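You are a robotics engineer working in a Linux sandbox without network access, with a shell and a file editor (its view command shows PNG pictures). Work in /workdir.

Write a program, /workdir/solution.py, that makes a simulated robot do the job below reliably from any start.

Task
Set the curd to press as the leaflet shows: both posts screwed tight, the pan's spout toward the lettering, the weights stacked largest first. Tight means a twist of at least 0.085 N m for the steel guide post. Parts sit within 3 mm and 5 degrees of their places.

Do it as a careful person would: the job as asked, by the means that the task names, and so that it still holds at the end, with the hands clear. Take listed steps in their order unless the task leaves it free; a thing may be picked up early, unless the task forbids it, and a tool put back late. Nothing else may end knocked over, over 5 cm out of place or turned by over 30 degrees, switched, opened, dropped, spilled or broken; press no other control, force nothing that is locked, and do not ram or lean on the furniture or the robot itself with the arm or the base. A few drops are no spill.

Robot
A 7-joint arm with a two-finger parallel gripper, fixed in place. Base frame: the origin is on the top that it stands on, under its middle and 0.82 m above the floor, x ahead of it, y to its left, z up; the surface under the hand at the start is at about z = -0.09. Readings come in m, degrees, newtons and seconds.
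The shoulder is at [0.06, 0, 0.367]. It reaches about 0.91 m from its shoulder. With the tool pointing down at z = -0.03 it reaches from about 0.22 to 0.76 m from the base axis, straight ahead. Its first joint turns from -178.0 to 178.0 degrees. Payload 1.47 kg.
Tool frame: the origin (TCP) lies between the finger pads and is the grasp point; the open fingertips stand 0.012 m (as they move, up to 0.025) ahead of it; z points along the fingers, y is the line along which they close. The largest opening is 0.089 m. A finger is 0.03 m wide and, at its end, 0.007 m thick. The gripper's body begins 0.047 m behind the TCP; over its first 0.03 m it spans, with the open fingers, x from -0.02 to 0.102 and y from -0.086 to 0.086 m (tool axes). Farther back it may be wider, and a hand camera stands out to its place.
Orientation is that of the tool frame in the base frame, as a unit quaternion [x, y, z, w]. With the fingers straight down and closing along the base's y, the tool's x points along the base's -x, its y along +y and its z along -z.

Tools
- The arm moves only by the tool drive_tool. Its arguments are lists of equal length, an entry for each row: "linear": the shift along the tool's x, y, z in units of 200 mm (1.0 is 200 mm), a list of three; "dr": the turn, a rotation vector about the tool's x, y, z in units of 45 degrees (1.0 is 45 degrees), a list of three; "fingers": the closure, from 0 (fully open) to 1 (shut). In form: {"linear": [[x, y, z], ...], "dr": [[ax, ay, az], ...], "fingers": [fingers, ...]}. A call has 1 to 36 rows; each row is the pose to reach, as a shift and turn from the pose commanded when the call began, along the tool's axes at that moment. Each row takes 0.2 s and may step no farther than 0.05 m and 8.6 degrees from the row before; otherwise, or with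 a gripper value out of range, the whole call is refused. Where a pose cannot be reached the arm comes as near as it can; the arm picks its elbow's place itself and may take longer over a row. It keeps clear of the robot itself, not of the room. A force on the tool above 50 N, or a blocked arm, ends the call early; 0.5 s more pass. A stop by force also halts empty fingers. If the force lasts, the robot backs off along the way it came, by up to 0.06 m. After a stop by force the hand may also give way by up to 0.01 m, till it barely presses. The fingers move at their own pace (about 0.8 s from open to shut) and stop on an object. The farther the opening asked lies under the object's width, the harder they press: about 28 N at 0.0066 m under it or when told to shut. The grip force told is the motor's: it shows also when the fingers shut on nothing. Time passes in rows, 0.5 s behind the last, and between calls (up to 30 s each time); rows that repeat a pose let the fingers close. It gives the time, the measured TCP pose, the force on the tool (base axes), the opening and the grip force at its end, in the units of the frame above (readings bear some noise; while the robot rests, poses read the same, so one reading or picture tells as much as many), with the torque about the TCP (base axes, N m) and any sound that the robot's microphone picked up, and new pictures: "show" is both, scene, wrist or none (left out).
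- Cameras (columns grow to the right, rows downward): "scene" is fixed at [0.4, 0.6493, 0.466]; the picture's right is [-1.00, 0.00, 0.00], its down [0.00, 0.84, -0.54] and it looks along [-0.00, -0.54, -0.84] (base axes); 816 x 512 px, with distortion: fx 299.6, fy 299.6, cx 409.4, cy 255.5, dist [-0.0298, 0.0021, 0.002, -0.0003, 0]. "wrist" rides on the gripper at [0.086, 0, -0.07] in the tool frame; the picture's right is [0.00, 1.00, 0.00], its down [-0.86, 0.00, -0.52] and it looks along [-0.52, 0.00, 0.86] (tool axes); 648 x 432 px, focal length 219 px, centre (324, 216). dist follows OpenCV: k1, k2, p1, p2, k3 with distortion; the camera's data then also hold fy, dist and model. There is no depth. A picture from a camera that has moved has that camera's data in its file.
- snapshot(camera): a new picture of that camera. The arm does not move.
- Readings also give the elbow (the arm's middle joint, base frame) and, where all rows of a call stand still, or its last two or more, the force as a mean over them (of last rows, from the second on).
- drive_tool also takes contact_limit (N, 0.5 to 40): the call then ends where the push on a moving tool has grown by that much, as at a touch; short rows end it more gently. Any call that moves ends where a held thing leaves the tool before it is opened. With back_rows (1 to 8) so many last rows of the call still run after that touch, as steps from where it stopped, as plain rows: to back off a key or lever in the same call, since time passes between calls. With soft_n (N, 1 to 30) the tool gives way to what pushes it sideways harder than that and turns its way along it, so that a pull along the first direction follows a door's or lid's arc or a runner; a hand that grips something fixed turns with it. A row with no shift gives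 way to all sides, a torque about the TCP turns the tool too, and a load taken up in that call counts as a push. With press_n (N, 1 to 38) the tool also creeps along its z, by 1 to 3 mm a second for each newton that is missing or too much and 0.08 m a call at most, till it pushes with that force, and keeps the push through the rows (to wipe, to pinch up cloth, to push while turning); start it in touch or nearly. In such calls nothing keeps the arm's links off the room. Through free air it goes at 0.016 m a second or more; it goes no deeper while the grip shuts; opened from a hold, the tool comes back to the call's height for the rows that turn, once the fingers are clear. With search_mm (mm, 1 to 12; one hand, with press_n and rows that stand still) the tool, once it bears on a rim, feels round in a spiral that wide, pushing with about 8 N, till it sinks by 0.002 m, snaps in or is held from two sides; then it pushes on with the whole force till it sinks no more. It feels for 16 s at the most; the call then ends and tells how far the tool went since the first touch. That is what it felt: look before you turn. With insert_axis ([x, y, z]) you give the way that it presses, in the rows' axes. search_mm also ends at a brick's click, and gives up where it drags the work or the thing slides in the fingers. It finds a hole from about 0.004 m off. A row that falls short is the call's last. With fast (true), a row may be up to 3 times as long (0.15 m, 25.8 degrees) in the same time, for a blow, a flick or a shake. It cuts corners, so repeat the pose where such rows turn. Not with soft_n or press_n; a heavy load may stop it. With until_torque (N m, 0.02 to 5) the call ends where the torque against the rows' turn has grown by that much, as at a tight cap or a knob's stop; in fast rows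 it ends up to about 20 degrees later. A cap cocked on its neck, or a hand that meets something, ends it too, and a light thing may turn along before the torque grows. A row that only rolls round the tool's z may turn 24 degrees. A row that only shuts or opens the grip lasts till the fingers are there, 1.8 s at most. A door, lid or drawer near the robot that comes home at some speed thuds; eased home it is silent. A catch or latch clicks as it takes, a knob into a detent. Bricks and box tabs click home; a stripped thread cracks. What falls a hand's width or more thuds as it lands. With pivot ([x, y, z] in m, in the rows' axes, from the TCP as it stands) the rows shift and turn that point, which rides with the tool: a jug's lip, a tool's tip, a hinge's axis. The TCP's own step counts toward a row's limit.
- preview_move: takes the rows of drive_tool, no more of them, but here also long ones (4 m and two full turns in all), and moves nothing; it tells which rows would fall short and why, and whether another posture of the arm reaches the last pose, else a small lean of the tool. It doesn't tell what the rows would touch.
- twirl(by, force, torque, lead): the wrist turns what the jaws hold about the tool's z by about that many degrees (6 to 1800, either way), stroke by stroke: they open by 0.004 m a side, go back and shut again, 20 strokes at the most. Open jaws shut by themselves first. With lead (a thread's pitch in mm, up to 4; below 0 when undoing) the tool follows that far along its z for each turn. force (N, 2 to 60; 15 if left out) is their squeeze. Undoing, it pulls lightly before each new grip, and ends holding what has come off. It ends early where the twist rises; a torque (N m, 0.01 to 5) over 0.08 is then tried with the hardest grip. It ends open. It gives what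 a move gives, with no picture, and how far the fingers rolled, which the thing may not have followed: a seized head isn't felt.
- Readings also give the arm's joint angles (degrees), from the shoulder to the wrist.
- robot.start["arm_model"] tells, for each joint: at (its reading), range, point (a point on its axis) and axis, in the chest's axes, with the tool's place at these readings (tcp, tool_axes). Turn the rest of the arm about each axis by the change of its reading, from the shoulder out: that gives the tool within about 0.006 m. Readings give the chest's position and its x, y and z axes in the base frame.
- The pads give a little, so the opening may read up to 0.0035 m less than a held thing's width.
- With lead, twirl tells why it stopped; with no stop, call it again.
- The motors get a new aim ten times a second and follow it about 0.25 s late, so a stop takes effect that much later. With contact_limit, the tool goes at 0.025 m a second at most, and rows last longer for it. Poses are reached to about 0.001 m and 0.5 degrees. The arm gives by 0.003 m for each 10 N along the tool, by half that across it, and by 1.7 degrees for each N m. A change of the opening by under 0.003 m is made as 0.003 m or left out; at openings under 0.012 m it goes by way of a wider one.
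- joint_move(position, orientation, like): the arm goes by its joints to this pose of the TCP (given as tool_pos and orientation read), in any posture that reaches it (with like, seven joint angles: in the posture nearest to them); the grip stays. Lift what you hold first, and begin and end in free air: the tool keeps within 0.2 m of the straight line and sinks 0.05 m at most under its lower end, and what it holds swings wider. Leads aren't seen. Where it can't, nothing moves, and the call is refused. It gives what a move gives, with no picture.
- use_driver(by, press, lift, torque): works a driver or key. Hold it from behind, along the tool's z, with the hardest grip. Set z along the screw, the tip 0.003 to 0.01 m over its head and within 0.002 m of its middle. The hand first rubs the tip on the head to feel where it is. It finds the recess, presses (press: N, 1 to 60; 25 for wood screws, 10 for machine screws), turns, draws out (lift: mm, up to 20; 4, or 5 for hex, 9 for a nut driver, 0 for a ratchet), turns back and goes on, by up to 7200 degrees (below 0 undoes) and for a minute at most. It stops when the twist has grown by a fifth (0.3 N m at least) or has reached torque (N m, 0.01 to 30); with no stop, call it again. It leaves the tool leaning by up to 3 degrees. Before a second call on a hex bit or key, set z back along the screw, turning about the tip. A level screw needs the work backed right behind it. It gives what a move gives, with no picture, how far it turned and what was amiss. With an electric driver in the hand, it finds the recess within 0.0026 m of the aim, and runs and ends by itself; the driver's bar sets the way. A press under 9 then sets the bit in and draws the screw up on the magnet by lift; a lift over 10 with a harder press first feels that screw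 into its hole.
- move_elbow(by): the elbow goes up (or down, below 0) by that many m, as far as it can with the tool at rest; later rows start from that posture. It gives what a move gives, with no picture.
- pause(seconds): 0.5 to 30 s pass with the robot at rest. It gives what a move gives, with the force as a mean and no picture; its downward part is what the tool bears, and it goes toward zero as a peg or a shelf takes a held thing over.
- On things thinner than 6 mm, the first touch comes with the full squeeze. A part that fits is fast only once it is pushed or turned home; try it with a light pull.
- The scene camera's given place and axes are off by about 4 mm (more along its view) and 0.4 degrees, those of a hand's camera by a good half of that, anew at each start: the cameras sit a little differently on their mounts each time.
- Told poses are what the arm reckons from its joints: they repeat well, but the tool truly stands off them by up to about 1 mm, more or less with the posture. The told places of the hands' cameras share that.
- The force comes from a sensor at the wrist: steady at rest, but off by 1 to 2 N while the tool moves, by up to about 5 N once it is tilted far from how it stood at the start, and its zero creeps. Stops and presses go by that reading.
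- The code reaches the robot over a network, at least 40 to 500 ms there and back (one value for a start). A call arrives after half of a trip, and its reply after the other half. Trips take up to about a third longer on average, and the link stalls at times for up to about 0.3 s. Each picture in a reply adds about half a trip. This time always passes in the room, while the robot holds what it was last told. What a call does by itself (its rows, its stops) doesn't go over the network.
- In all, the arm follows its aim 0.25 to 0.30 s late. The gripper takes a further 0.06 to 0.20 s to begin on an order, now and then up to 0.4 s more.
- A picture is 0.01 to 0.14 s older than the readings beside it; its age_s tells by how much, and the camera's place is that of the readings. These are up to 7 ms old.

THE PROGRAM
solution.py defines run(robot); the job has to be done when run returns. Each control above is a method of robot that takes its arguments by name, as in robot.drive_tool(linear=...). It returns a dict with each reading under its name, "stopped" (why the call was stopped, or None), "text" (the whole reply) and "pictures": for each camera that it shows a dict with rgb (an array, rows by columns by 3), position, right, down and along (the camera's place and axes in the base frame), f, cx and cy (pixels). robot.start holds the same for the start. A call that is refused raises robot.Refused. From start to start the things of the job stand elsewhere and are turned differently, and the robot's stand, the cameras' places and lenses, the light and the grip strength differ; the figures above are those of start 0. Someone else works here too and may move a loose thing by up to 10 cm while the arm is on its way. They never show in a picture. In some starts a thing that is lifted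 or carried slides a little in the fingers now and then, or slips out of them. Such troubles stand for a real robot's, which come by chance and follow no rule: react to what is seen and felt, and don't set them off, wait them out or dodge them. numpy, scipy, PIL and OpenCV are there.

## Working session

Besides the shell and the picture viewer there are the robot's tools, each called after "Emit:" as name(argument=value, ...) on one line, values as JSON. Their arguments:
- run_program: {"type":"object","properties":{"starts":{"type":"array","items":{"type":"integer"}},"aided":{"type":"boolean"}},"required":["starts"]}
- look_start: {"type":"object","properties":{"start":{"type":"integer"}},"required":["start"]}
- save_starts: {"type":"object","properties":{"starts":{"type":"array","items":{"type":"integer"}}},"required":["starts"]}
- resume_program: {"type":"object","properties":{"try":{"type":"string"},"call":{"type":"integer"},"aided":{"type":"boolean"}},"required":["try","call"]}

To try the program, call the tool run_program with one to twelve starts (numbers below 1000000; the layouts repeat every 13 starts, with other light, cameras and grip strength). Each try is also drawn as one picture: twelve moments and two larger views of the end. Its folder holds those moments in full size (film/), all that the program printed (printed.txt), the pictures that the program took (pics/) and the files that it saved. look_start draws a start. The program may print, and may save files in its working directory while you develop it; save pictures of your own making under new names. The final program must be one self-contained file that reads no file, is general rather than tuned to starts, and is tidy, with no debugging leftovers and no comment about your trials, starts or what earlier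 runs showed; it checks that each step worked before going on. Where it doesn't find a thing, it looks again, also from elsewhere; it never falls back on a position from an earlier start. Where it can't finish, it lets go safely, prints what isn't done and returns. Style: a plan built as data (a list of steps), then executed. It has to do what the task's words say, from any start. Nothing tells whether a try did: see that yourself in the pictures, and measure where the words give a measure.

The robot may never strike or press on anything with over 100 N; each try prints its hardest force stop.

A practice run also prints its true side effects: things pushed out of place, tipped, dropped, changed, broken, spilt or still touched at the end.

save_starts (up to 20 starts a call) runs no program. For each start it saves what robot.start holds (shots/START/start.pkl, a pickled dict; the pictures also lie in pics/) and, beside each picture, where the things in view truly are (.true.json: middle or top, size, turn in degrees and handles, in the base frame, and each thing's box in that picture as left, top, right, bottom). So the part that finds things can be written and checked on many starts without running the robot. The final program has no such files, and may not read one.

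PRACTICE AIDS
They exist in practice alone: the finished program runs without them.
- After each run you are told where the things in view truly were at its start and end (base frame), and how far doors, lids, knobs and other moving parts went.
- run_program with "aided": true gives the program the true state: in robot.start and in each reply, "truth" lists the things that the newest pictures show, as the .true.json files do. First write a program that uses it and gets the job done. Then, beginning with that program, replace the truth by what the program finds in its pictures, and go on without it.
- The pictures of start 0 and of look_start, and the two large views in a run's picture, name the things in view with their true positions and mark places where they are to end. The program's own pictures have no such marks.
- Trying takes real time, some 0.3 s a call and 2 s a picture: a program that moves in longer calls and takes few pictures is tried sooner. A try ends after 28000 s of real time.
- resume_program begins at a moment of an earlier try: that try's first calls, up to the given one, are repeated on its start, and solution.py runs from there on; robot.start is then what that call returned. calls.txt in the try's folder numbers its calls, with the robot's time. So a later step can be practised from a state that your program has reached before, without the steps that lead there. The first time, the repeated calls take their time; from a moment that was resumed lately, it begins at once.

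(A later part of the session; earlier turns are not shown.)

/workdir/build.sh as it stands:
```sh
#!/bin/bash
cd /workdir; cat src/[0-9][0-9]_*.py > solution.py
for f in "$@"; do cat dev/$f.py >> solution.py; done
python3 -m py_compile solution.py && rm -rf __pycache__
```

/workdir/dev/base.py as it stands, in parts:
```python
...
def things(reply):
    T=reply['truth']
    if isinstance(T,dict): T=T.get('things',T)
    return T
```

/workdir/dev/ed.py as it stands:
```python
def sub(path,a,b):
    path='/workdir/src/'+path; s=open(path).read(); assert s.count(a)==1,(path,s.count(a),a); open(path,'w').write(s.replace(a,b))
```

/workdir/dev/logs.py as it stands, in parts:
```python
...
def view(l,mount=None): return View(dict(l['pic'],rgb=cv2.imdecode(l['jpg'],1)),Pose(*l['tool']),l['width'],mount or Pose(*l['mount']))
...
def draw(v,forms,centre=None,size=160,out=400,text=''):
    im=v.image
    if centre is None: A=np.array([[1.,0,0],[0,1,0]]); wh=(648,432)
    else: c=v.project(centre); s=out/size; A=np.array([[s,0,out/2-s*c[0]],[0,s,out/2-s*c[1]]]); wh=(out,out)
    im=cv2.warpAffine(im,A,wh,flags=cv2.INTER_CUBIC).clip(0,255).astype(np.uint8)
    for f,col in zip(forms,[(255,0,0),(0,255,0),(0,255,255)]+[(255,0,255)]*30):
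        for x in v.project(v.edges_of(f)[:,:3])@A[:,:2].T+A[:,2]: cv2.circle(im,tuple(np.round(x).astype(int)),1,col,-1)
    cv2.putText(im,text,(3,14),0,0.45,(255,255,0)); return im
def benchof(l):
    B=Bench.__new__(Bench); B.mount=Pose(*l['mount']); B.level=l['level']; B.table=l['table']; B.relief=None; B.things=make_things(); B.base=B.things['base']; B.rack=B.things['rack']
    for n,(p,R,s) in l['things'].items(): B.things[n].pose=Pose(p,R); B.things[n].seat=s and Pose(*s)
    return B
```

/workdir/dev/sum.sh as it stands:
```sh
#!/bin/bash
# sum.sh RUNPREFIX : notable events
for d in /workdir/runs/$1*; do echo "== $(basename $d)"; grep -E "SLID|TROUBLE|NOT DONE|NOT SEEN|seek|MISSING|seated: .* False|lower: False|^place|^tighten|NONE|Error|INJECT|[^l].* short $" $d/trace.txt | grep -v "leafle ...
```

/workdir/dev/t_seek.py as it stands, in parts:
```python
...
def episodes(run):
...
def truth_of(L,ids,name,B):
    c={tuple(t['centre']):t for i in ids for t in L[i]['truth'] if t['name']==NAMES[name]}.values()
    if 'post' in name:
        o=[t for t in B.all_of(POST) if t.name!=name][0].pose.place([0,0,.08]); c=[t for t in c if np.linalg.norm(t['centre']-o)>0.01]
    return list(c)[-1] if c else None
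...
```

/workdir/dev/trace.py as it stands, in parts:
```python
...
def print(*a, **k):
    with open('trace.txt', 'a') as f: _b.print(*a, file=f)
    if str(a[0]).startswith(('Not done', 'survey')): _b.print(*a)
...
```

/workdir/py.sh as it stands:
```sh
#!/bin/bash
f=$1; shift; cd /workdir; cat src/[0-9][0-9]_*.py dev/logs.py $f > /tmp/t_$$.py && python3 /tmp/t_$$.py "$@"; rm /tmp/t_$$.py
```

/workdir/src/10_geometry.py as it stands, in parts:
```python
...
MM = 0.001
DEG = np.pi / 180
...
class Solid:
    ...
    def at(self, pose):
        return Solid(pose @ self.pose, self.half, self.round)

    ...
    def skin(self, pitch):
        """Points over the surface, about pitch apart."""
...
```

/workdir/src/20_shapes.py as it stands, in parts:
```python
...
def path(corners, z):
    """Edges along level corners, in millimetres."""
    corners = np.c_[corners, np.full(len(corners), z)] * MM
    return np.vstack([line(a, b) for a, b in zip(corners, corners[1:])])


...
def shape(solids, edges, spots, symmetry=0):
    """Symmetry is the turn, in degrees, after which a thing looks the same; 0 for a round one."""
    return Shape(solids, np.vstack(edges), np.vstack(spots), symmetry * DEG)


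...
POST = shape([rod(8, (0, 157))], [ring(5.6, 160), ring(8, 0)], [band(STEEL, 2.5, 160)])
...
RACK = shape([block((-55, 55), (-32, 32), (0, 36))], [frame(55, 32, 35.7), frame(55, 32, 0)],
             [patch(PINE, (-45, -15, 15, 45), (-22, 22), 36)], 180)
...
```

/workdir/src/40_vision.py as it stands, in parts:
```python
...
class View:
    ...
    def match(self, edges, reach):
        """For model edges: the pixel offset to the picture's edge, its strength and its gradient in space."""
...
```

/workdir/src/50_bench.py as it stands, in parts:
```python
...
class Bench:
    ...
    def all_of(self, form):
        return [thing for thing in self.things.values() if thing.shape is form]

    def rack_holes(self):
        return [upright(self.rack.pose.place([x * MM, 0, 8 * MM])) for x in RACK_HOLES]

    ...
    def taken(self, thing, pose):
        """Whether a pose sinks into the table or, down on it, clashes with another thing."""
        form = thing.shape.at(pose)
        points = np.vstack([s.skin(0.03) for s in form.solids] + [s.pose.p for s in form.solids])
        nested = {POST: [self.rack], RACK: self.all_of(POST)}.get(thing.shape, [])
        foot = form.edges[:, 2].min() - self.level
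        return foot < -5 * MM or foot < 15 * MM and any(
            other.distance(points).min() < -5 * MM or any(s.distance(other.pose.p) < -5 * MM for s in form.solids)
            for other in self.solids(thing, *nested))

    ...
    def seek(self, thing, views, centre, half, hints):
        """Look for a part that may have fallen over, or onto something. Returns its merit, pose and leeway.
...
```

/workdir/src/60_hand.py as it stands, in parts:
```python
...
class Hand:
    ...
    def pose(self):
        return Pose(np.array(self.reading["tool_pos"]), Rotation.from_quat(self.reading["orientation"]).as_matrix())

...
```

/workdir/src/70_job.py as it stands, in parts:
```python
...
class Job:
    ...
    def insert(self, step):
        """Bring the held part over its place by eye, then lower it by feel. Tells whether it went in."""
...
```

```bash
cd /workdir && cat > /tmp/d1.py <<'EOF'
exec(open('/workdir/dev/t_seek.py').read().split("if __name__")[0])
run=sys.argv[1]
for L,ids,old in episodes(run):
    B=benchof(L[ids[0]]); B.first_views=old
    lost=L[ids[0]].get('lost') or {'first post':L[ids[0]-1]['tool'][0]}
    for n,p in lost.items(): B.things[n].lost=p
    name=list(lost)[-1]; th=B.things[name]; T=truth_of(L,ids[:4],name,B)
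    print(ids,name,T)
    V=[view(L[i]) for i in ids[:4]]
    e,P,lw=B.seek(th,V,th.lost,0.28,B.rack_holes() if th.shape is POST else [])
    print(e,P.p,P.lean/DEG,B.level)
    ims=[draw(v,[th.shape.at(P)]) for v in V]
    cv2.imwrite('/tmp/d1.png',np.vstack([np.hstack(ims[:2]),np.hstack(ims[2:4])])[...,::-1])
    if T['tilt']>30: break
EOF
./py.sh /tmp/d1.py 014_start29
```

```text
[18, 19, 20, 21, 22, 23, 24, 25, 26, 27, 28, 29, 30, 31, 32, 33, 34, 35, 36, 37, 38, 39, 40, 41, 42, 43, 44, 45] first post {'name': 'steel guide post', 'centre': [0.531, -0.022, -0.054], 'size': [0.016, 0.016, 0.16], 'yaw': -10.0, 'tilt': 90, 'foot_top_z': [-0.063, -0.045]}
0.5106620356857634 [ 0.57  0.14 -0.07] 0.8969862318409747 -0.08848466850682231
```

View /tmp/d1.png

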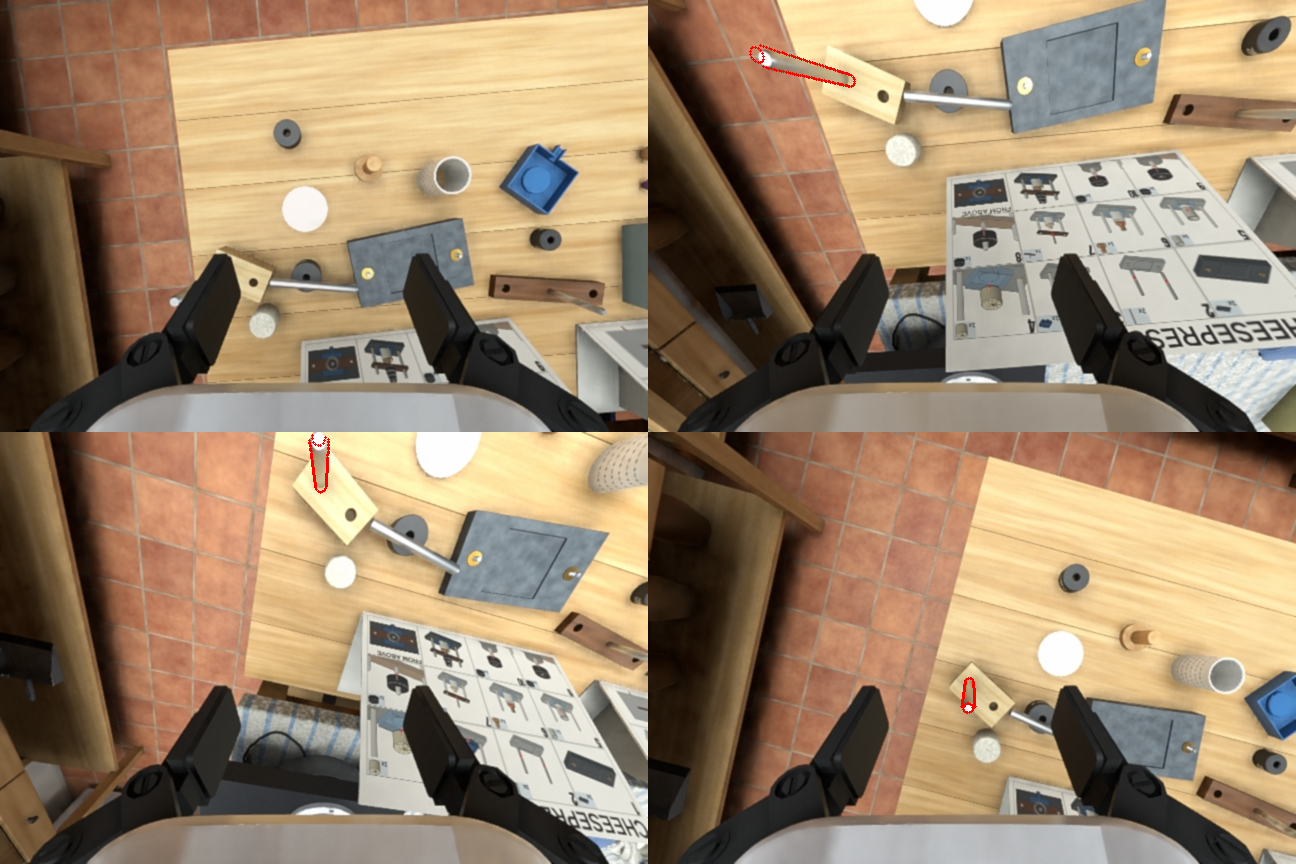

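```bash
cd /workdir && python3 - <<'EOF'
import sys; sys.path.insert(0,'/workdir/dev')
from ed import sub
sub('50_bench.py','''        """Whether a pose sinks into the table or, down on it, clashes with another thing."""
        form = thing.shape.at(pose)
        points = np.vstack([s.skin(0.03) for s in form.solids] + [s.pose.p for s in form.solids])
        nested = {POST: [self.rack], RACK: self.all_of(POST)}.get(thing.shape, [])
        foot = form.edges[:, 2].min() - self.level
        return foot < -5 * MM or foot < 15 * MM and any(
''','''        """Whether a pose sinks into the table or clashes with a thing that the part does not fit into."""
        form = thing.shape.at(pose)
        points = np.vstack([s.skin(0.03) for s in form.solids] + [s.pose.p for s in form.solids])
        nested = {POST: [self.rack], RACK: self.all_of(POST)}.get(thing.shape, [])
        foot = form.edges[:, 2].min() - self.level
        if foot > 15 * MM and not pose.fallen:
            nested += [t for t in self.things.values() if t is self.base or t.seat and t.shape is not thing.shape]
        return foot < -5 * MM or any(
''')
EOF
./py.sh dev/t_seek.py 014_start29 014_start36 2>&1 | head -20; grep -h "joint" runs/013_start25/trace.txt | head -3; python3 - <<'EOF'
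import re,numpy as np,glob
for f in glob.glob('/workdir/runs/013_start2[56]/trace.txt'):
    prev=None
    for l in open(f):
        m=re.match(r'\s+([\d.]+) (\w+) (\S+) p \[([^\]]*)\]',l)
        if m:
            t=float(m[1]); p=np.array(m[4].split(),float)
            if prev and m[2]=='joint' and 'carry' in m[3]: print(m[3],'%.1f s %.0f mm z %.0f->%.0f'%(t-prev[0],np.linalg.norm(p-prev[1]),prev[1][2],p[2]))
            prev=t,p
EOF
```

```text
014_start29 18 first post 0.45 err 4 lean 89/90 h 25 lw 3 dist 110 14s 
014_start36 18 first post 0.43 err 15 lean 90/90 h -1 lw 0 dist 246 19s <<<<
      6.1 joint find_base/views_from p [ 519.3 -198.8  408.8] miss [ 0.4 -0.2  0.3] F [-0.4, 0.2, 0.2] w 88.8 g 0.1   
      8.1 joint find_base/views_from p [ 390.6 -374.8  408.8] miss [-1.3 -0.9  0.3] F [-0.3, 0.6, 0.1] w 88.8 g 0.1   
     10.8 joint find_base/views_from p [560.1  14.4 408.1] miss [ 0.2  0.5 -0.4] F [-0.3, 0.2, 0.2] w 88.8 g 0.0   
insert/carry 2.4 s 409 mm z 130->130
insert/carry 2.5 s 291 mm z 130->130
insert/carry 2.2 s 234 mm z 163->164
insert/carry 2.8 s 253 mm z 165->166
insert/carry 2.4 s 151 mm z 166->14
insert/carry 2.9 s 224 mm z 194->195
insert/carry 2.1 s 167 mm z 108->111
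insert/carry 2.4 s 264 mm z 221->220
insert/carry 1.5 s 217 mm z 221->220
insert/carry 3.0 s 369 mm z 210->210
insert/carry 2.9 s 297 mm z 211->211
insert/carry 3.4 s 206 mm z 193->393
insert/carry 3.3 s 198 mm z 393->393
insert/carry 3.5 s 355 mm z 320->319
put_down/carry 5.1 s 234 mm z 228->93
insert/carry 2.3 s 186 mm z 251->251
insert/carry 3.5 s 327 mm z 236->235
insert/carry 2.8 s 302 mm z 185->185
insert/carry 2.9 s 150 mm z 200->200
insert/carry 4.0 s 267 mm z 310->310
insert/carry 3.9 s 376 mm z 284->297
insert/carry 2.6 s 31 mm z 271->302
insert/carry 2.5 s 171 mm z 299->299
insert/carry 3.8 s 376 mm z 301->299
```

```bash
cd /workdir && ./build.sh trace inject
```

```text
(no output)
```

Emit:
run_program(starts=[29,30,31,32,33,34,35,36], aided=true)

```text
start 29: the program ran to its end; ended at 1261 s after 477 calls; force stops 0; side effects: none; picture: runs/015_start29/film.png
truly, at the start (base frame, m): cheese press base middle [0.553, -0.208, -0.07], turned 97.0 degrees; blue whey pan middle [0.701, -0.472, -0.079], turned 51.0 degrees; wrapped curd middle [0.465, 0.08, -0.07], turned 89.0 degrees; perforated cheese hoop middle [0.709, -0.267, -0.055], turned -22.0 degrees; wooden follower middle [0.741, -0.144, -0.062], turned 88.0 degrees; pressing bar middle [0.474, -0.474, -0.04], turned -98.0 degrees; large iron weight middle [0.545, -0.007, -0.076], turned -65.0 degrees; medium iron weight middle [0.816, 0.004, -0.079], turned 38.0 degrees; small iron weight middle [0.575, -0.474, -0.079], turned -106.0 degrees; steel guide post middle [0.546, 0.09, -0.002], turned 62.0 degrees; steel guide post middle [0.574, 0.143, -0.002], turned 62.0 degrees; drilled post rest middle [0.56, 0.116, -0.072], turned 62.0 degrees; leaflet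 middle [0.318, -0.197, 0.043], turned 92.0 degrees; curd stand middle [0.673, -0.015, -0.087], turned 90.0 degrees
truly, at the end (base frame, m): cheese press base middle [0.553, -0.208, -0.07], turned 97.0 degrees; blue whey pan middle [0.566, -0.207, -0.058], turned 97.0 degrees; perforated cheese hoop middle [0.553, -0.208, -0.03], turned 11.0 degrees; wooden follower middle [0.553, -0.209, 0.009], turned 63.0 degrees; pressing bar middle [0.589, -0.382, -0.053], turned -90.0 degrees; large iron weight middle [0.545, -0.008, -0.076], turned -65.0 degrees; medium iron weight middle [0.816, 0.004, -0.079], turned 38.0 degrees; small iron weight middle [0.576, -0.474, -0.079], turned -106.0 degrees; steel guide post middle [0.564, -0.292, 0.017], turned -144.0 degrees; steel guide post middle [0.543, -0.124, 0.017], turned 42.0 degrees; leaflet middle [0.318, -0.197, 0.043], turned 92.0 degrees
Not done: place bar, place large weight, place medium weight, place small weight

start 30: the program ran to its end; ended at 697 s after 254 calls; force stops 0; side effects: none; picture: runs/015_start30/film.png
truly, at the start (base frame, m): cheese press base middle [0.479, 0.267, -0.07], turned 135.0 degrees; blue whey pan middle [0.664, 0.193, -0.079], turned 131.0 degrees; wrapped curd middle [0.541, 0.44, -0.07], turned 23.0 degrees; perforated cheese hoop middle [0.646, 0.38, -0.055], turned 118.0 degrees; wooden follower middle [0.733, 0.323, -0.062], turned -80.0 degrees; pressing bar middle [0.638, 0.052, -0.04], turned -47.0 degrees; large iron weight middle [0.493, 0.566, -0.076], turned 18.0 degrees; medium iron weight middle [0.322, 0.375, -0.079], turned -53.0 degrees; small iron weight middle [0.76, 0.092, -0.079], turned 39.0 degrees; steel guide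 post middle [0.255, 0.426, -0.002], turned 158.0 degrees; steel guide post middle [0.2, 0.449, -0.002], turned 158.0 degrees; drilled post rest middle [0.227, 0.438, -0.072], turned 158.0 degrees; curd stand middle [0.416, 0.465, -0.087], turned 135.0 degrees; leaflet middle [0.398, 0.051, 0.043], turned 127.0 degrees
truly, at the end (base frame, m): cheese press base middle [0.483, 0.265, -0.07], turned 133.0 degrees; blue whey pan middle [0.493, 0.274, -0.058], turned 133.0 degrees; wrapped curd middle [0.482, 0.265, -0.039], turned -7.0 degrees; perforated cheese hoop middle [0.737, 0.452, -0.059], turned 127.0 degrees; wooden follower middle [0.733, 0.323, -0.062], turned -80.0 degrees; pressing bar middle [0.638, 0.052, -0.04], turned -47.0 degrees; large iron weight middle [0.493, 0.566, -0.076], turned 18.0 degrees; medium iron weight middle [0.322, 0.375, -0.079], turned -53.0 degrees; steel guide post middle [0.54, 0.203, 0.017], turned 176.0 degrees; steel guide post middle [0.425, 0.328, 0.017], turned 131.0 degrees; curd stand middle [0.416, 0.465, -0.087], turned 135.0 degrees
Not done: place hoop, place follower, place bar, place large weight, place medium weight, place small weight

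start 31: the program ran to its end; ended at 797 s after 220 calls; force stops 0; side effects: none; picture: runs/015_start31/film.png
truly, at the start (base frame, m): cheese press base middle [0.465, 0.242, -0.07], turned 131.0 degrees; blue whey pan middle [0.789, 0.222, -0.079], turned 36.0 degrees; wrapped curd middle [0.413, 0.597, -0.07], turned -99.0 degrees; perforated cheese hoop middle [0.603, 0.385, -0.055], turned 122.0 degrees; wooden follower middle [0.533, 0.443, -0.062], turned -153.0 degrees; pressing bar middle [0.623, 0.063, -0.04], turned 133.0 degrees; large iron weight middle [0.329, 0.411, -0.076], turned 21.0 degrees; medium iron weight middle [0.234, 0.467, -0.079], turned 119.0 degrees; small iron weight middle [0.624, 0.164, -0.079], turned 131.0 degrees; steel guide post middle [0.161, 0.357, -0.002], turned 107.0 degrees; steel guide post middle [0.144, 0.414, -0.002], turned 107.0 degrees; leaflet middle [0.351, 0.09, 0.043], turned 135.0 degrees; leaflet middle [0.671, -0.319, 0.043], turned 135.0 degrees; hive roof middle [0.827, -0.177, -0.055], turned 135.0 degrees; purple cell plug middle [0.879, -0.012, -0.078], turned 135.0 degrees; sock middle [0.209, -0.253, 0.005], its own corners (two of the hem, then the upper outer ends) [[0.401, -0.227, 0.007], [0.204, -0.163, 0.002], [0.028, -0.337, 0.003], [0.09, -0.389, 0.003]], the middle of its top edge [0.256, -0.23, 0.002], 100% lying open
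truly, at the end (base frame, m): cheese press base middle [0.465, 0.242, -0.07], turned 131.0 degrees; blue whey pan middle [0.789, 0.222, -0.079], turned 36.0 degrees; wrapped curd middle [0.413, 0.597, -0.07], turned -99.0 degrees; perforated cheese hoop middle [0.603, 0.385, -0.055], turned 122.0 degrees; wooden follower middle [0.533, 0.443, -0.062], turned -153.0 degrees; pressing bar middle [0.623, 0.063, -0.04], turned 133.0 degrees; large iron weight middle [0.329, 0.411, -0.076], turned 21.0 degrees; medium iron weight middle [0.234, 0.467, -0.079], turned 119.0 degrees; small iron weight middle [0.624, 0.164, -0.079], turned 131.0 degrees; steel guide post middle [0.207, 0.263, -0.082], turned 128.0 degrees; steel guide post middle [0.143, 0.415, -0.002], turned 107.0 degrees
Not done: place first post, tighten first post, place second post, tighten second post, place pan, place curd, place hoop, place follower, place bar, place large weight, place medium weight, place small weight

start 32: the program ran to its end; ended at 751 s after 225 calls; force stops 0; side effects: none; picture: runs/015_start32/film.png
truly, at the start (base frame, m): cheese press base middle [0.499, -0.022, 0.02], turned 136.0 degrees; blue whey pan middle [0.337, -0.196, 0.011], turned 55.0 degrees; wrapped curd middle [0.599, -0.375, 0.02], turned 96.0 degrees; perforated cheese hoop middle [0.225, -0.024, 0.035], turned 145.0 degrees; wooden follower middle [0.435, -0.35, 0.028], turned -77.0 degrees; pressing bar middle [0.301, 0.173, 0.05], turned -50.0 degrees; large iron weight middle [0.64, -0.13, 0.014], turned -54.0 degrees; medium iron weight middle [0.379, -0.072, 0.011], turned 34.0 degrees; small iron weight middle [0.242, 0.1, 0.011], turned -91.0 degrees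; steel guide post middle [0.754, -0.149, 0.088], turned -77.0 degrees; steel guide post middle [0.768, -0.208, 0.088], turned -77.0 degrees; leaflet middle [0.621, 0.128, 0.133], turned -45.0 degrees
truly, at the end (base frame, m): cheese press base middle [0.499, -0.022, 0.02], turned 136.0 degrees; blue whey pan middle [0.508, -0.012, 0.032], turned 136.0 degrees; wrapped curd middle [0.499, -0.022, 0.051], turned 97.0 degrees; perforated cheese hoop middle [0.298, -0.131, 0.035], turned 1.0 degrees; wooden follower middle [0.435, -0.35, 0.028], turned -77.0 degrees; pressing bar middle [0.301, 0.173, 0.05], turned -50.0 degrees; medium iron weight middle [0.379, -0.072, 0.011], turned 34.0 degrees; small iron weight middle [0.242, 0.1, 0.011], turned -91.0 degrees; steel guide post middle [0.438, 0.037, 0.107], turned -56.0 degrees; steel guide post middle [0.56, -0.081, 0.107], turned -37.0 degrees; curd stand middle [0.504, -0.253, 0.003], turned -45.0 degrees; leaflet middle [0.621, 0.128, 0.133], turned -45.0 degrees
Not done: place hoop, place follower, place bar, place large weight, place medium weight, place small weight

start 33: the program ran to its end; ended at 954 s after 413 calls; force stops 0; side effects: cp curd was dropped, not set down; cp pan was dropped, not set down; cp bar was dropped, not set down; picture: runs/015_start33/film.png
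truly, at the start (base frame, m): cheese press base middle [0.468, 0.303, -0.07], turned 134.0 degrees; blue whey pan middle [0.674, 0.199, -0.079], turned -51.0 degrees; wrapped curd middle [0.412, 0.574, -0.064], turned 163.0 degrees; perforated cheese hoop middle [0.725, 0.366, -0.055], turned -155.0 degrees; wooden follower middle [0.555, 0.543, -0.062], turned -122.0 degrees; pressing bar middle [0.763, 0.132, -0.04], turned -125.0 degrees; large iron weight middle [0.152, 0.461, -0.076], turned -1.0 degrees; medium iron weight middle [0.226, 0.603, -0.079], turned -50.0 degrees; small iron weight middle [0.632, 0.315, -0.079], turned -7.0 degrees; steel guide post middle [0.295, 0.46, -0.002], turned 137.0 degrees; steel guide post middle [0.251, 0.501, -0.002], turned 137.0 degrees; drilled post rest middle [0.273, 0.481, -0.072], turned 137.0 degrees; leaflet middle [0.326, 0.182, 0.043], turned 134.0 degrees; curd stand middle [0.452, 0.587, -0.087], turned 129.0 degrees
truly, at the end (base frame, m): cheese press base middle [0.468, 0.303, -0.07], turned 134.0 degrees; blue whey pan middle [0.477, 0.312, -0.058], turned 134.0 degrees; perforated cheese hoop middle [0.469, 0.303, -0.03], turned 174.0 degrees; wooden follower middle [0.469, 0.302, 0.008], turned 177.0 degrees; pressing bar middle [0.467, 0.303, 0.086], turned -46.0 degrees; large iron weight middle [0.467, 0.303, 0.066], turned -62.0 degrees; medium iron weight middle [0.467, 0.302, 0.091], turned -141.0 degrees; small iron weight middle [0.468, 0.302, 0.114], turned -9.0 degrees; steel guide post middle [0.526, 0.241, 0.017], turned 74.0 degrees; steel guide post middle [0.409, 0.364, 0.017], turned 123.0 degrees; leaflet middle [0.326, 0.182, 0.043], turned 134.0 degrees; drilled post rest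 middle [0.272, 0.48, -0.072], turned 138.0 degrees; curd stand middle [0.452, 0.587, -0.087], turned 129.0 degrees

start 34: the program ran to its end; ended at 1070 s after 516 calls; force stops 0; side effects: cp curd was dropped, not set down; cp weight medium was dropped, not set down; cp bar was dropped, not set down; cp weight small was dropped, not set down; picture: runs/015_start34/film.png
truly, at the start (base frame, m): cheese press base middle [0.564, -0.07, -0.07], turned 85.0 degrees; blue whey pan middle [0.576, -0.351, -0.079], turned -14.0 degrees; wrapped curd middle [0.628, 0.254, -0.07], turned -125.0 degrees; perforated cheese hoop middle [0.803, -0.09, -0.055], turned 113.0 degrees; wooden follower middle [0.751, 0.003, -0.062], turned -134.0 degrees; pressing bar middle [0.444, -0.315, -0.04], turned -75.0 degrees; large iron weight middle [0.313, 0.256, -0.076], turned 79.0 degrees; medium iron weight middle [0.457, 0.116, -0.079], turned 111.0 degrees; small iron weight middle [0.755, -0.369, -0.079], turned -57.0 degrees; steel guide post middle [0.497, 0.201, -0.002], turned 93.0 degrees; steel guide post middle [0.493, 0.261, -0.002], turned 93.0 degrees; leaflet middle [0.279, -0.016, 0.043], turned 91.0 degrees; drilled post rest middle [0.495, 0.231, -0.072], turned 93.0 degrees; curd stand middle [0.623, 0.135, -0.087], turned 90.0 degrees
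truly, at the end (base frame, m): cheese press base middle [0.565, -0.07, -0.07], turned 85.0 degrees; blue whey pan middle [0.578, -0.072, -0.058], turned 84.0 degrees; perforated cheese hoop middle [0.566, -0.071, -0.03], turned 63.0 degrees; wooden follower middle [0.566, -0.07, 0.008], turned 176.0 degrees; pressing bar middle [0.565, -0.07, 0.086], turned -95.0 degrees; large iron weight middle [0.566, -0.071, 0.066], turned -5.0 degrees; medium iron weight middle [0.565, -0.07, 0.091], turned -109.0 degrees; small iron weight middle [0.566, -0.07, 0.114], turned 52.0 degrees; steel guide post middle [0.557, -0.155, 0.017], turned 17.0 degrees; steel guide post middle [0.573, 0.015, 0.017], turned 64.0 degrees; leaflet middle [0.279, -0.016, 0.043], turned 91.0 degrees; curd stand middle [0.623, 0.14, -0.087], turned 89.0 degrees; drilled post rest middle [0.495, 0.231, -0.072], turned 94.0 degrees

start 35: the program ran to its end; ended at 2057 s after 720 calls; force stops 0; side effects: none; picture: runs/015_start35/film.png
truly, at the start (base frame, m): cheese press base middle [0.487, 0.322, -0.07], turned 148.0 degrees; blue whey pan middle [0.658, 0.208, -0.079], turned 142.0 degrees; wrapped curd middle [0.445, 0.605, -0.07], turned -7.0 degrees; perforated cheese hoop middle [0.656, 0.378, -0.055], turned 149.0 degrees; wooden follower middle [0.604, 0.459, -0.062], turned -122.0 degrees; pressing bar middle [0.631, 0.065, -0.04], turned 135.0 degrees; large iron weight middle [0.318, 0.407, -0.076], turned 128.0 degrees; medium iron weight middle [0.129, 0.419, -0.079], turned 125.0 degrees; small iron weight middle [0.72, 0.129, -0.079], turned 140.0 degrees; steel guide post middle [0.281, 0.542, -0.002], turned 136.0 degrees; steel guide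 post middle [0.238, 0.584, -0.002], turned 136.0 degrees; leaflet middle [0.299, 0.21, 0.043], turned 135.0 degrees; leaflet middle [0.636, -0.283, 0.043], turned 135.0 degrees; hive roof middle [0.792, -0.141, -0.055], turned 135.0 degrees; purple cell plug middle [0.844, 0.023, -0.078], turned 135.0 degrees; cork bung middle [0.886, 0.066, -0.078], turned 135.0 degrees
truly, at the end (base frame, m): cheese press base middle [0.487, 0.322, -0.07], turned 148.0 degrees; blue whey pan middle [0.494, 0.333, -0.058], turned 148.0 degrees; wrapped curd middle [0.487, 0.321, -0.039], turned 40.0 degrees; perforated cheese hoop middle [0.487, 0.321, -0.03], turned 118.0 degrees; wooden follower middle [0.69, 0.606, -0.07], turned 41.0 degrees; pressing bar middle [0.631, 0.065, -0.04], turned 135.0 degrees; large iron weight middle [0.318, 0.407, -0.076], turned 128.0 degrees; medium iron weight middle [0.129, 0.419, -0.079], turned 125.0 degrees; small iron weight middle [0.72, 0.129, -0.079], turned 140.0 degrees; steel guide post middle [0.559, 0.277, 0.017], turned 62.0 degrees; steel guide post middle [0.415, 0.366, 0.017], turned 124.0 degrees
Not done: place follower, place bar, place large weight, place medium weight, place small weight

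start 36: the program ran to its end; ended at 295 s after 117 calls; force stops 0; side effects: none; picture: runs/015_start36/film.png
truly, at the start (base frame, m): cheese press base middle [0.516, 0.288, -0.07], turned 134.0 degrees; blue whey pan middle [0.713, 0.185, -0.079], turned 106.0 degrees; wrapped curd middle [0.267, 0.562, -0.07], turned 39.0 degrees; perforated cheese hoop middle [0.671, 0.447, -0.055], turned -159.0 degrees; wooden follower middle [0.351, 0.373, -0.062], turned -118.0 degrees; pressing bar middle [0.643, 0.034, -0.04], turned 141.0 degrees; large iron weight middle [0.565, 0.494, -0.076], turned 46.0 degrees; medium iron weight middle [0.462, 0.605, -0.079], turned 117.0 degrees; small iron weight middle [0.746, 0.031, -0.079], turned -43.0 degrees; steel guide post middle [0.205, 0.4, -0.002], turned 166.0 degrees; steel guide post middle [0.147, 0.414, -0.002], turned 166.0 degrees; curd stand middle [0.416, 0.465, -0.087], turned 135.0 degrees; leaflet middle [0.298, 0.112, 0.043], turned 134.0 degrees; drilled post rest middle [0.176, 0.407, -0.072], turned 166.0 degrees
truly, at the end (base frame, m): cheese press base middle [0.516, 0.288, -0.07], turned 134.0 degrees; blue whey pan middle [0.713, 0.185, -0.079], turned 106.0 degrees; wrapped curd middle [0.267, 0.562, -0.07], turned 39.0 degrees; perforated cheese hoop middle [0.671, 0.447, -0.055], turned -159.0 degrees; wooden follower middle [0.351, 0.373, -0.062], turned -118.0 degrees; pressing bar middle [0.643, 0.034, -0.04], turned 141.0 degrees; large iron weight middle [0.565, 0.494, -0.076], turned 46.0 degrees; medium iron weight middle [0.462, 0.605, -0.079], turned 117.0 degrees; small iron weight middle [0.746, 0.031, -0.079], turned -43.0 degrees; steel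 guide post middle [0.471, 0.41, -0.082], turned -52.0 degrees; steel guide post middle [0.147, 0.414, -0.002], turned 166.0 degrees; curd stand middle [0.408, 0.48, -0.087], turned 133.0 degrees
Not done: place first post, tighten first post, place second post, tighten second post, place pan, place curd, place hoop, place follower, place bar, place large weight, place medium weight, place small weight
```

```bash
cd /workdir; dev/sum.sh 015 140 16
```

```text
== 015_start29
INJECT drop of first post from 77 mm at 0.07 m/s
 TROUBLE in drive_tool insert/carry: it slipped out of the fingers
place first post: it slipped out of the fingers
 attempt: place first post try 1 NOT DONE t=96
 seek: first post 4 views 0.42 at [478.6 -94.1 -80.6] leeway 0 err [-2.1 2.6 1.4] lean 90.0/90
 seek: first post 8 views 0.41 at [478.6 -94.2 -80.5] leeway 0 err [-2. 2.5 1.4] lean 90.0/90
 seek: first post 12 views 0.44 at [485.9 62.7 -83. ] leeway 0 err [ 0.3 -0.3 -1. ] lean 90.0/90
 in_fingers: first post 0.79 hold [ 33.4 0.1 111.6] [-26.3 -0.1] err [ 0.1 -4.1 1.9] lean 72.4/70 SLID
 in_fingers: first post 0.66 hold [ 25.5 1.3 123.6] [-20.7 -0.4] err [-2.6 -0.2 -4.1] lean 6.1/5 SLID
 lower: False above 14.7
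 lower: False above 14.4
INJECT drop of pan from 221 mm at 0.07 m/s
 TROUBLE in drive_tool insert/carry: it slipped out of the fingers
place pan: it slipped out of the fingers
 attempt: place pan try 1 NOT DONE t=581
 seek: pan 4 views 0.55 at [ 657.6 -441.9 -90. ] leeway 0 err [-1.3 0.8 0. ] lean 0.0/0 yaw 0.1
== 015_start30
INJECT drop of curd from 145 mm at 0.07 m/s
 TROUBLE in drive_tool insert/carry: it slipped out of the fingers
place curd: it slipped out of the fingers
 attempt: place curd try 1 NOT DONE t=461
 seek: curd 4 views 0.81 at [543.6 372.5 -88.3] leeway 0 err [-0.4 -0.5 1.7] lean 0.0/0
INJECT drop of hoop from 144 mm at 0.10 m/s
 TROUBLE in drive_tool insert/carry: it slipped out of the fingers
place hoop: it slipped out of the fingers
 attempt: place hoop try 1 NOT DONE t=561
 seek: hoop 4 views 0.60 at [709.2 430. -57.7] leeway 0 err [ 0. -0.8 1.3] lean 90.0/90
 best_grasp: hoop r 0.779 NONE
place hoop: there is no way to grasp it
 attempt: place hoop try 2 NOT DONE t=586
 seek: hoop 4 views 0.63 at [765.5 472.7 -57.8] leeway 0 err [ 0.6 -0.4 1.2] lean 90.0/90
place hoop: the fingers did not get round it
 attempt: place hoop try 3 NOT DONE t=622
== 015_start31
INJECT drop of first post from 80 mm at 0.09 m/s
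 TROUBLE in drive_tool insert/carry: it slipped out of the fingers
place first post: it slipped out of the fingers
 attempt: place first post try 1 NOT DONE t=107
 seek: first post 4 views 0.34 at [253.4 302.9 -81.4] leeway 0 err [-15.7 -10.5 0.6] lean 90.0/90
 seek: first post 8 views 0.31 at [142.8 211.9 -83.1] leeway 0 err [-4.4 2.1 -1.1] lean 90.0/90
 TROUBLE in joint_move overview/views_from: joint_move was refused: it found no way there; nothing moved
 seek: first post 11 views 0.38 at [132.2 204.9 -81.4] leeway 0 err [-12.3 -8.2 0.6] lean 90.0/90
 best_grasp: first post r 0.217 NONE
place first post: there is no way to grasp it
 attempt: place first post try 2 NOT DONE t=216
 seek: first post 4 views 0.42 at [271. 314.7 -81.3] leeway 0 err [1. 2.3 0.7] lean 90.0/90
 seek: first post 8 views 0.40 at [136.2 214.9 -80.2] leeway 0 err [-6.1 -1. 1.7] lean 90.0/90
 TROUBLE in joint_move overview/views_from: joint_move was refused: it found no way there; nothing moved
 seek: first post 10 views 0.44 at [263.3 307.8 -82. ] leeway 0 err [-6.8 -4.4 -0. ] lean 90.0/90
 best_grasp: first post r 0.369 NONE
== 015_start32
 in_fingers: first post 0.65 hold [-11.9 0.2 142.7] [ 4.3 -0.4] err [-2.7 1.7 -2.6] lean 0.4/0 SLID
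INJECT drop of pan from 228 mm at 0.08 m/s
 TROUBLE in drive_tool insert/carry: it slipped out of the fingers
place pan: it slipped out of the fingers
 attempt: place pan try 1 NOT DONE t=435
 seek: pan 4 views 0.60 at [ 406.9 -133.6 11.6] leeway 6 err [-0.1 1. -1. ] lean 15.1/15 yaw 0.0
INJECT drop of hoop from 209 mm at 0.06 m/s
 TROUBLE in drive_tool insert/carry: it slipped out of the fingers
place hoop: it slipped out of the fingers
 attempt: place hoop try 1 NOT DONE t=614
 seek: hoop 4 views 0.64 at [284.4 -0.7 30. ] leeway 0 err [-1.3 0.7 -1. ] lean 90.0/90
 route: NONE margin 0.008
place hoop: there is no clear way
 attempt: place hoop try 2 NOT DONE t=670
 route: NONE margin 0.008
place hoop: there is no clear way
== 015_start33
INJECT drop of first post from 78 mm at 0.05 m/s
 TROUBLE in drive_tool insert/carry: it slipped out of the fingers
place first post: it slipped out of the fingers
 attempt: place first post try 1 NOT DONE t=96
 seek: first post 4 views 0.72 at [364.1 418.3 -89.3] leeway 0 err [ 0.1 -0.6 0.7] lean 0.0/0
INJECT drop of pan from 223 mm at 0.07 m/s
 TROUBLE in drive_tool insert/carry: it slipped out of the fingers
place pan: it slipped out of the fingers
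 attempt: place pan try 1 NOT DONE t=436
 seek: pan 4 views 0.46 at [690.1 251.6 -91.1] leeway 0 err [-0.1 -0.2 -1.1] lean 0.0/0 yaw 0.3
INJECT drop of curd from 204 mm at 0.10 m/s
 TROUBLE in drive_tool insert/carry: it slipped out of the fingers
place curd: it slipped out of the fingers
 attempt: place curd try 1 NOT DONE t=549
 seek: curd 4 views 0.77 at [562.6 425.3 -89.5] leeway 0 err [-0.4 -0.7 0.5] lean 0.0/180
INJECT drop of bar from 230 mm at 0.09 m/s
== 015_start34
place curd: the fingers did not close on it
 attempt: place curd try 1 NOT DONE t=422
place curd: the fingers did not close on it
 attempt: place curd try 2 NOT DONE t=442
place curd: the fingers did not close on it
 attempt: place curd try 3 NOT DONE t=462
INJECT drop of curd from 220 mm at 0.10 m/s
 TROUBLE in drive_tool insert/carry: it slipped out of the fingers
place curd: it slipped out of the fingers
 attempt: place curd try 4 NOT DONE t=491
 seek: curd 4 views 0.75 at [622.6 68.9 -89.1] leeway 0 err [-0.4 -0.1 0.9] lean 0.0/0
INJECT drop of bar from 221 mm at 0.05 m/s
 TROUBLE in drive_tool insert/carry: it slipped out of the fingers
place bar: it slipped out of the fingers
 attempt: place bar try 1 NOT DONE t=672
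 seek: bar 4 views 0.68 at [ 477.7 -251.8 -89.3] leeway 0 err [-0.3 0.2 0.7] lean 0.0/0 yaw -179.5
== 015_start35
 follow_press: NOT SEEN
 in_fingers: pan 0.78 hold [ -1. -46.2 43.7] [ 0.5 -0. ] err [-1.1 0.7 -0.2] lean 0.6/2 yaw 0.4 SLID
 follow_press: NOT SEEN
 in_fingers: pan 0.55 hold [ -4.6 -45.8 60.6] [ 2.6 -1.4] err [-4.2 2.5 -7.5] lean 2.6/9 yaw -0.3 SLID
 lower: False above 14.3
place pan: it does not come to rest
 attempt: place pan try 1 NOT DONE t=637
 in_fingers: pan 0.47 hold [-10.6 -45.1 60. ] [ 8. -1.7] err [ -8.3 -1.3 -11.7] lean 5.5/4 yaw -0.9 SLID
 lower: False above 11.6
 lower: False above 12.1
 lower: False above 12.6
 lower: False above 11.4
 lower: False above 11.6
 follow_press: NOT SEEN
 lower: False above 13.6
place pan: it does not come to rest
== 015_start36
INJECT drop of first post from 104 mm at 0.06 m/s
 TROUBLE in drive_tool insert/carry: it slipped out of the fingers
place first post: it slipped out of the fingers
 attempt: place first post try 1 NOT DONE t=91
 seek: first post 4 views 0.63 at [407.4 362.2 -81.3] leeway 0 err [-0. 0.8 0.7] lean 90.0/90
 best_grasp: first post r 0.502 NONE
place first post: there is no way to grasp it
 attempt: place first post try 2 NOT DONE t=114
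 seek: first post 4 views 0.60 at [406.5 362.2 -81.5] leeway 0 err [-0.5 0.2 0.5] lean 90.0/90
 best_grasp: first post r 0.501 NONE
place first post: there is no way to grasp it
 attempt: place first post try 3 NOT DONE t=146
 seek: first post 4 views 0.56 at [406.5 362.8 -81.4] leeway 0 err [ 0.1 -0.1 0.6] lean 90.0/90
 best_grasp: first post r 0.502 NONE
place first post: there is no way to grasp it
 attempt: place first post try 4 NOT DONE t=179
```

```bash
cd /workdir && grep -n "best_grasp: pan" runs/015_start35/trace.txt | head -3; awk '/best_grasp: pan/{f=1} f{print; n++} n>75{exit}' runs/015_start35/trace.txt | sed 's/ \[[0-9.]*s\]$//; s/  */ /g' | cut -c1-170
```

```text
152:  best_grasp: pan r 0.622 tilt 0 at [ 0.  46.6 32.5] yaw -57 [2.2s]
541:  best_grasp: pan r 0.537 tilt 0 at [ 0.  46.6 32.5] yaw -67 [1.9s]
 best_grasp: pan r 0.622 tilt 0 at [ 0. 46.6 32.5] yaw -57
 410.6 drive take/reach_for p [414.5 366.7 152.7] miss [-0.1 0. -0.1] F [0.4, -0.2, -0.2] w 23.2 g 0.1 
 412.0 drive take/reach_for p [414.5 366.7 155.9] miss [ 0. -0. 0.1] F [0.2, -0.1, -0.2] w 23.2 g 0.1 
 414.3 joint take/reach_for p [620.2 162.2 155.4] miss [ 0.2 -0.2 -0.4] F [0.1, -0.8, -0.2] w 23.2 g 0.1 
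 420.5 drive take/reach_for p [619.5 162.4 30.6] miss [-0.5 0. -0.2] F [0.4, -0.3, 0.1] w 23.2 g 0.0 
 view 34
 search: pan 0.69 err [-0.7 1.2 -0.8] lean 0.0/0 yaw -0.4
 425.3 drive take/reach_for p [620. 162.3 -18.8] miss [-0.3 -0.1 -0.5] F [0.2, -0.1, 0.0] w 23.2 g 0.1 
 view 35
 search: pan 0.64 err [-0.9 0.7 -0.2] lean 0.0/0 yaw -0.4
 429.4 drive take/reach_for p [619.8 162.2 -57.7] miss [-0.3 0.3 0.1] F [0.2, -0.5, 0.0] w 23.2 g 0.0 
 431.6 drive place/take p [619.7 162.2 -57.6] miss [-0.4 0.3 0.2] F [0.2, -0.2, -0.2] w 2.8 g 24.2 
 434.5 drive place/take p [619.4 161.9 -12.8] miss [-0.7 -0. 0. ] F [0.5, -0.4, -1.3] w 2.8 g 24.6 
 view 36
 in_fingers: pan 0.83 hold [ 0.4 -46.3 32.6] [0. 0.] err [-0.5 0.2 0.6] lean 0.1/0 yaw -0.4
 439.0 drive insert/carry p [619.1 161.9 161.9] miss [-0.3 -0. -0.3] F [0.3, -0.4, -1.4] w 2.8 g 23.7 
 view 37
 in_fingers: pan 0.81 hold [ 0.5 -46.3 32.6] [-0.1 0.1] err [-0.9 0.1 0.2] lean 0.1/0 yaw -0.4
 442.0 joint insert/carry p [462.8 282.1 161.9] miss [ 0.8 -0.5 -0.3] F [0.5, -0.3, -1.2] w 2.8 g 24.3 
 view 38
 in_fingers: pan 0.83 hold [ 0.2 -46.2 32.8] [0.3 0.1] err [-0.7 0.2 0.1] lean 0.1/0 yaw 0.3
 451.0 drive insert/carry p [462.3 283.1 -1.5] miss [0.3 0.5 0.6] F [0.4, -0.2, -1.2] w 2.8 g 24.0 
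 view 39
 in_fingers: pan 0.81 hold [ 0.2 -46.2 32.9] [0.1 0.1] err [-0.2 0.2 -0.3] lean 0.2/0 yaw 0.2
 view 40
 in_fingers: pan 0.80 hold [ 0.3 -46.2 33. ] [0. 0.1] err [-0.2 0.2 0.6] lean 0.3/0 yaw 0.1
 follow_press: NOT SEEN
 455.6 drive overview/views_from p [461.6 282.9 148.3] miss [-0.7 -0.2 -0.2] F [0.6, -0.5, -1.3] w 2.8 g 23.8 
 458.1 joint overview/views_from p [597.6 217. 241.4] miss [ 0.1 -0.5 0.9] F [1.1, -0.2, -1.0] w 2.8 g 24.1 
 view 41
 460.6 joint overview/views_from p [411.9 142.2 240.7] miss [-0.3 -0.2 0.2] F [0.8, -0.3, -1.1] w 2.8 g 23.8 
 view 42
 462.9 joint overview/views_from p [292.9 300. 240.2] miss [-0.8 0.5 -0.3] F [0.5, -0.2, -1.0] w 2.8 g 23.9 
 view 43
 465.3 joint overview/views_from p [417.7 457.2 241. ] miss [1. 0.1 0.5] F [0.5, -0.2, -0.7] w 2.8 g 24.4 
 view 44
 follow_press: 0.59 err [-0.2 -0. 0.1] lean 0.0/0 yaw 0.4
 469.2 joint insert/carry p [462.3 282.9 173.7] miss [-0.2 0.1 0.3] F [0.7, -0.6, -1.4] w 2.8 g 24.2 
 view 45
 in_fingers: pan 0.82 hold [ 0.1 -46.3 32.8] [0.2 0.2] err [-0.8 0.3 -0.3] lean 0.4/1 yaw -0.5
 478.0 drive insert/carry p [462.7 282.8 -1.4] miss [0.2 0. 0.2] F [0.3, -0.5, -1.1] w 2.8 g 24.3 
 view 46
 in_fingers: pan 0.80 hold [ 0.1 -46.3 33. ] [0.1 0.2] err [-0.4 0.2 -0.5] lean 0.3/1 yaw -0.5
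 view 47
 in_fingers: pan 0.82 hold [ 0.1 -46.3 33. ] [0. 0.2] err [-0.4 0.2 -0.5] lean 0.2/1 yaw -0.5
 follow_press: NOT SEEN
 482.8 drive overview/views_from p [462.1 282.4 149.1] miss [-0.6 -0.4 0.5] F [0.4, -0.4, -1.2] w 2.8 g 24.2 
 485.3 joint overview/views_from p [597.4 217.9 240.9] miss [-0.1 0.4 0.4] F [0.5, -0.1, -1.5] w 2.8 g 24.1 
 view 48
 487.7 joint overview/views_from p [411.6 142.2 240.9] miss [-0.6 -0.2 0.4] F [0.2, -0.1, -1.0] w 2.8 g 24.5 
 view 49
 490.0 joint overview/views_from p [293.2 299.9 241. ] miss [-0.5 0.4 0.5] F [0.0, -0.2, -1.0] w 2.8 g 24.0 
 view 50
 492.5 joint overview/views_from p [416.8 457.5 240.8] miss [0.1 0.4 0.3] F [0.0, 0.3, -1.0] w 2.8 g 24.4 
 view 51
 follow_press: 0.58 err [-0.2 -0.1 0.1] lean 0.0/0 yaw 0.5
 496.6 joint insert/carry p [462.2 282.6 173.4] miss [-0.4 -0.1 -0.1] F [0.4, -0.7, -1.3] w 2.8 g 24.5 
 view 52
 in_fingers: pan 0.82 hold [ -0. -46.3 32.8] [0.3 0.3] err [-0.8 -0. 0.4] lean 0.2/1 yaw 0.4
 505.4 drive insert/carry p [462.2 282.4 -1.2] miss [-0.4 -0.3 0.3] F [0.2, -0.4, -1.1] w 2.8 g 24.5 
 view 53
 in_fingers: pan 0.80 hold [ 0.1 -46.3 33. ] [0.1 0.3] err [-0.7 -0.2 0.7] lean 0.1/1 yaw 0.4
 view 54
 in_fingers: pan 0.79 hold [ 0.2 -46.4 33. ] [0.1 0.3] err [-0.7 -0.2 0.6] lean 0.1/1 yaw 0.4
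 follow_press: NOT SEEN
 510.3 drive overview/views_from p [462. 282.6 149. ] miss [-0.2 0.2 0.2] F [0.2, -0.3, -1.4] w 2.8 g 24.3 
 512.8 joint overview/views_from p [597. 217.3 240.6] miss [-0.6 -0.1 0.1] F [0.8, 0.1, -1.7] w 2.8 g 24.2 
 view 55
 515.2 joint overview/views_from p [411.5 142. 240.6] miss [-0.7 -0.4 0.1] F [0.2, -0.1, -1.5] w 2.8 g 24.3 
 view 56
 518.4 joint overview/views_from p [294.2 298.9 241. ] miss [ 0.5 -0.6 0.5] F [0.2, -0.2, -1.5] w 2.8 g 24.5 
 view 57
 521.0 joint overview/views_from p [417.4 456.8 240.9] miss [ 0.6 -0.3 0.4] F [0.4, -0.1, -1.2] w 2.8 g 24.0 
 view 58
 follow_press: 0.58 err [-0.2 -0.3 0. ] lean 0.1/0 yaw 0.5
 525.8 joint insert/carry p [462.8 283.1 173.9] miss [0.3 0.7 0.3] F [0.4, -0.6, -1.4] w 3.2 g 24.5 
```

```bash
cd /workdir && awk '/best_grasp: curd/{f=1} f{print; n++} n>16{exit}' runs/015_start34/trace.txt | sed 's/ \[[0-9.]*s\]$//; s/  */ /g' | cut -c1-170; grep -h "place/take" runs/01[35]_*/trace.txt | grep " w 4[4-7]" | sed 's/.* w /w /' | sort | uniq -c | sort -k5 -n | head -50 | awk '{printf "%s/%s ", $3,$5}'
```

```text
 best_grasp: curd r 0.621 tilt 0 at [ 0. 0. 34.5] yaw 6
 398.2 drive take/reach_for p [518.4 -64.9 3.6] miss [-0.4 0.5 -0.1] F [0.5, 0.2, -0.3] w 72.1 g 0.1 
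 401.0 drive take/reach_for p [518.1 -64.5 153.9] miss [-0.3 0.4 0.3] F [0.4, 0.2, -0.8] w 72.1 g 0.0 
 403.5 joint take/reach_for p [627.3 254.2 153. ] miss [-0.2 0.8 -0.6] F [0.4, 0.5, -0.2] w 72.1 g 0.0 
 408.9 drive take/reach_for p [628. 253.9 35.5] miss [0.5 0.5 0. ] F [0.3, 0.4, 0.0] w 72.1 g 0.0 
 view 43
 search: curd 0.71 err [-0.1 0.1 0.9] lean 0.4/0
 412.5 drive take/reach_for p [627.8 254. -14.4] miss [-0.1 -0. 0.2] F [0.1, 0.5, 0.0] w 72.4 g 0.1 
 view 44
 search: curd 0.59 err [-0.5 -0.3 0.3] lean 0.3/0
 415.6 drive take/reach_for p [627.9 253.5 -54.8] miss [ 0.4 -0.2 0.4] F [0.6, 0.5, 0.0] w 72.1 g 0.0 
 417.5 drive place/take p [627.4 253.4 -55.1] miss [-0.1 -0.3 0.1] F [-0.4, 0.0, 1.1] w 46.4 g 4.7 NOT OK stopped in row 3: the held thing left the tool; the commanded po
 419.1 drive place/take p [627.6 253.5 -55.1] miss [0.2 0.1 0. ] F [0.5, 0.4, -0.4] w 72.4 g 0.1 
place curd: the fingers did not close on it
 421.9 drive attempt/back_off p [627.1 253.7 -4.6] miss [-0.3 0.3 0.5] F [0.6, 0.3, -0.1] w 72.4 g 0.1 
 attempt: place curd try 1 NOT DONE t=422
 best_grasp: curd r 0.622 tilt 0 at [ 0. 0. 34.5] yaw 6
45.6/1.6 46.0/2.0 46.1/2.1 45.9/2.2 45.9/2.3 45.6/2.4 45.9/2.4 45.6/2.5 46.0/2.5 46.4/2.5 46.5/2.5 45.6/2.6 45.9/2.6 45.6/2.7 45.9/2.7 46.0/2.7 45.9/2.8 46.4/2.8 45.6/2.9 46.1/2.9 46.4/2.9 46.5/2.9 46.0/2.9 45.9/3.0 46.0/3.1 46.4/3.2 46.4/3.3 45.6/3.4 46.0/3.4 45.6/3.8 46.4/4.0 46.4/4.7 
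```

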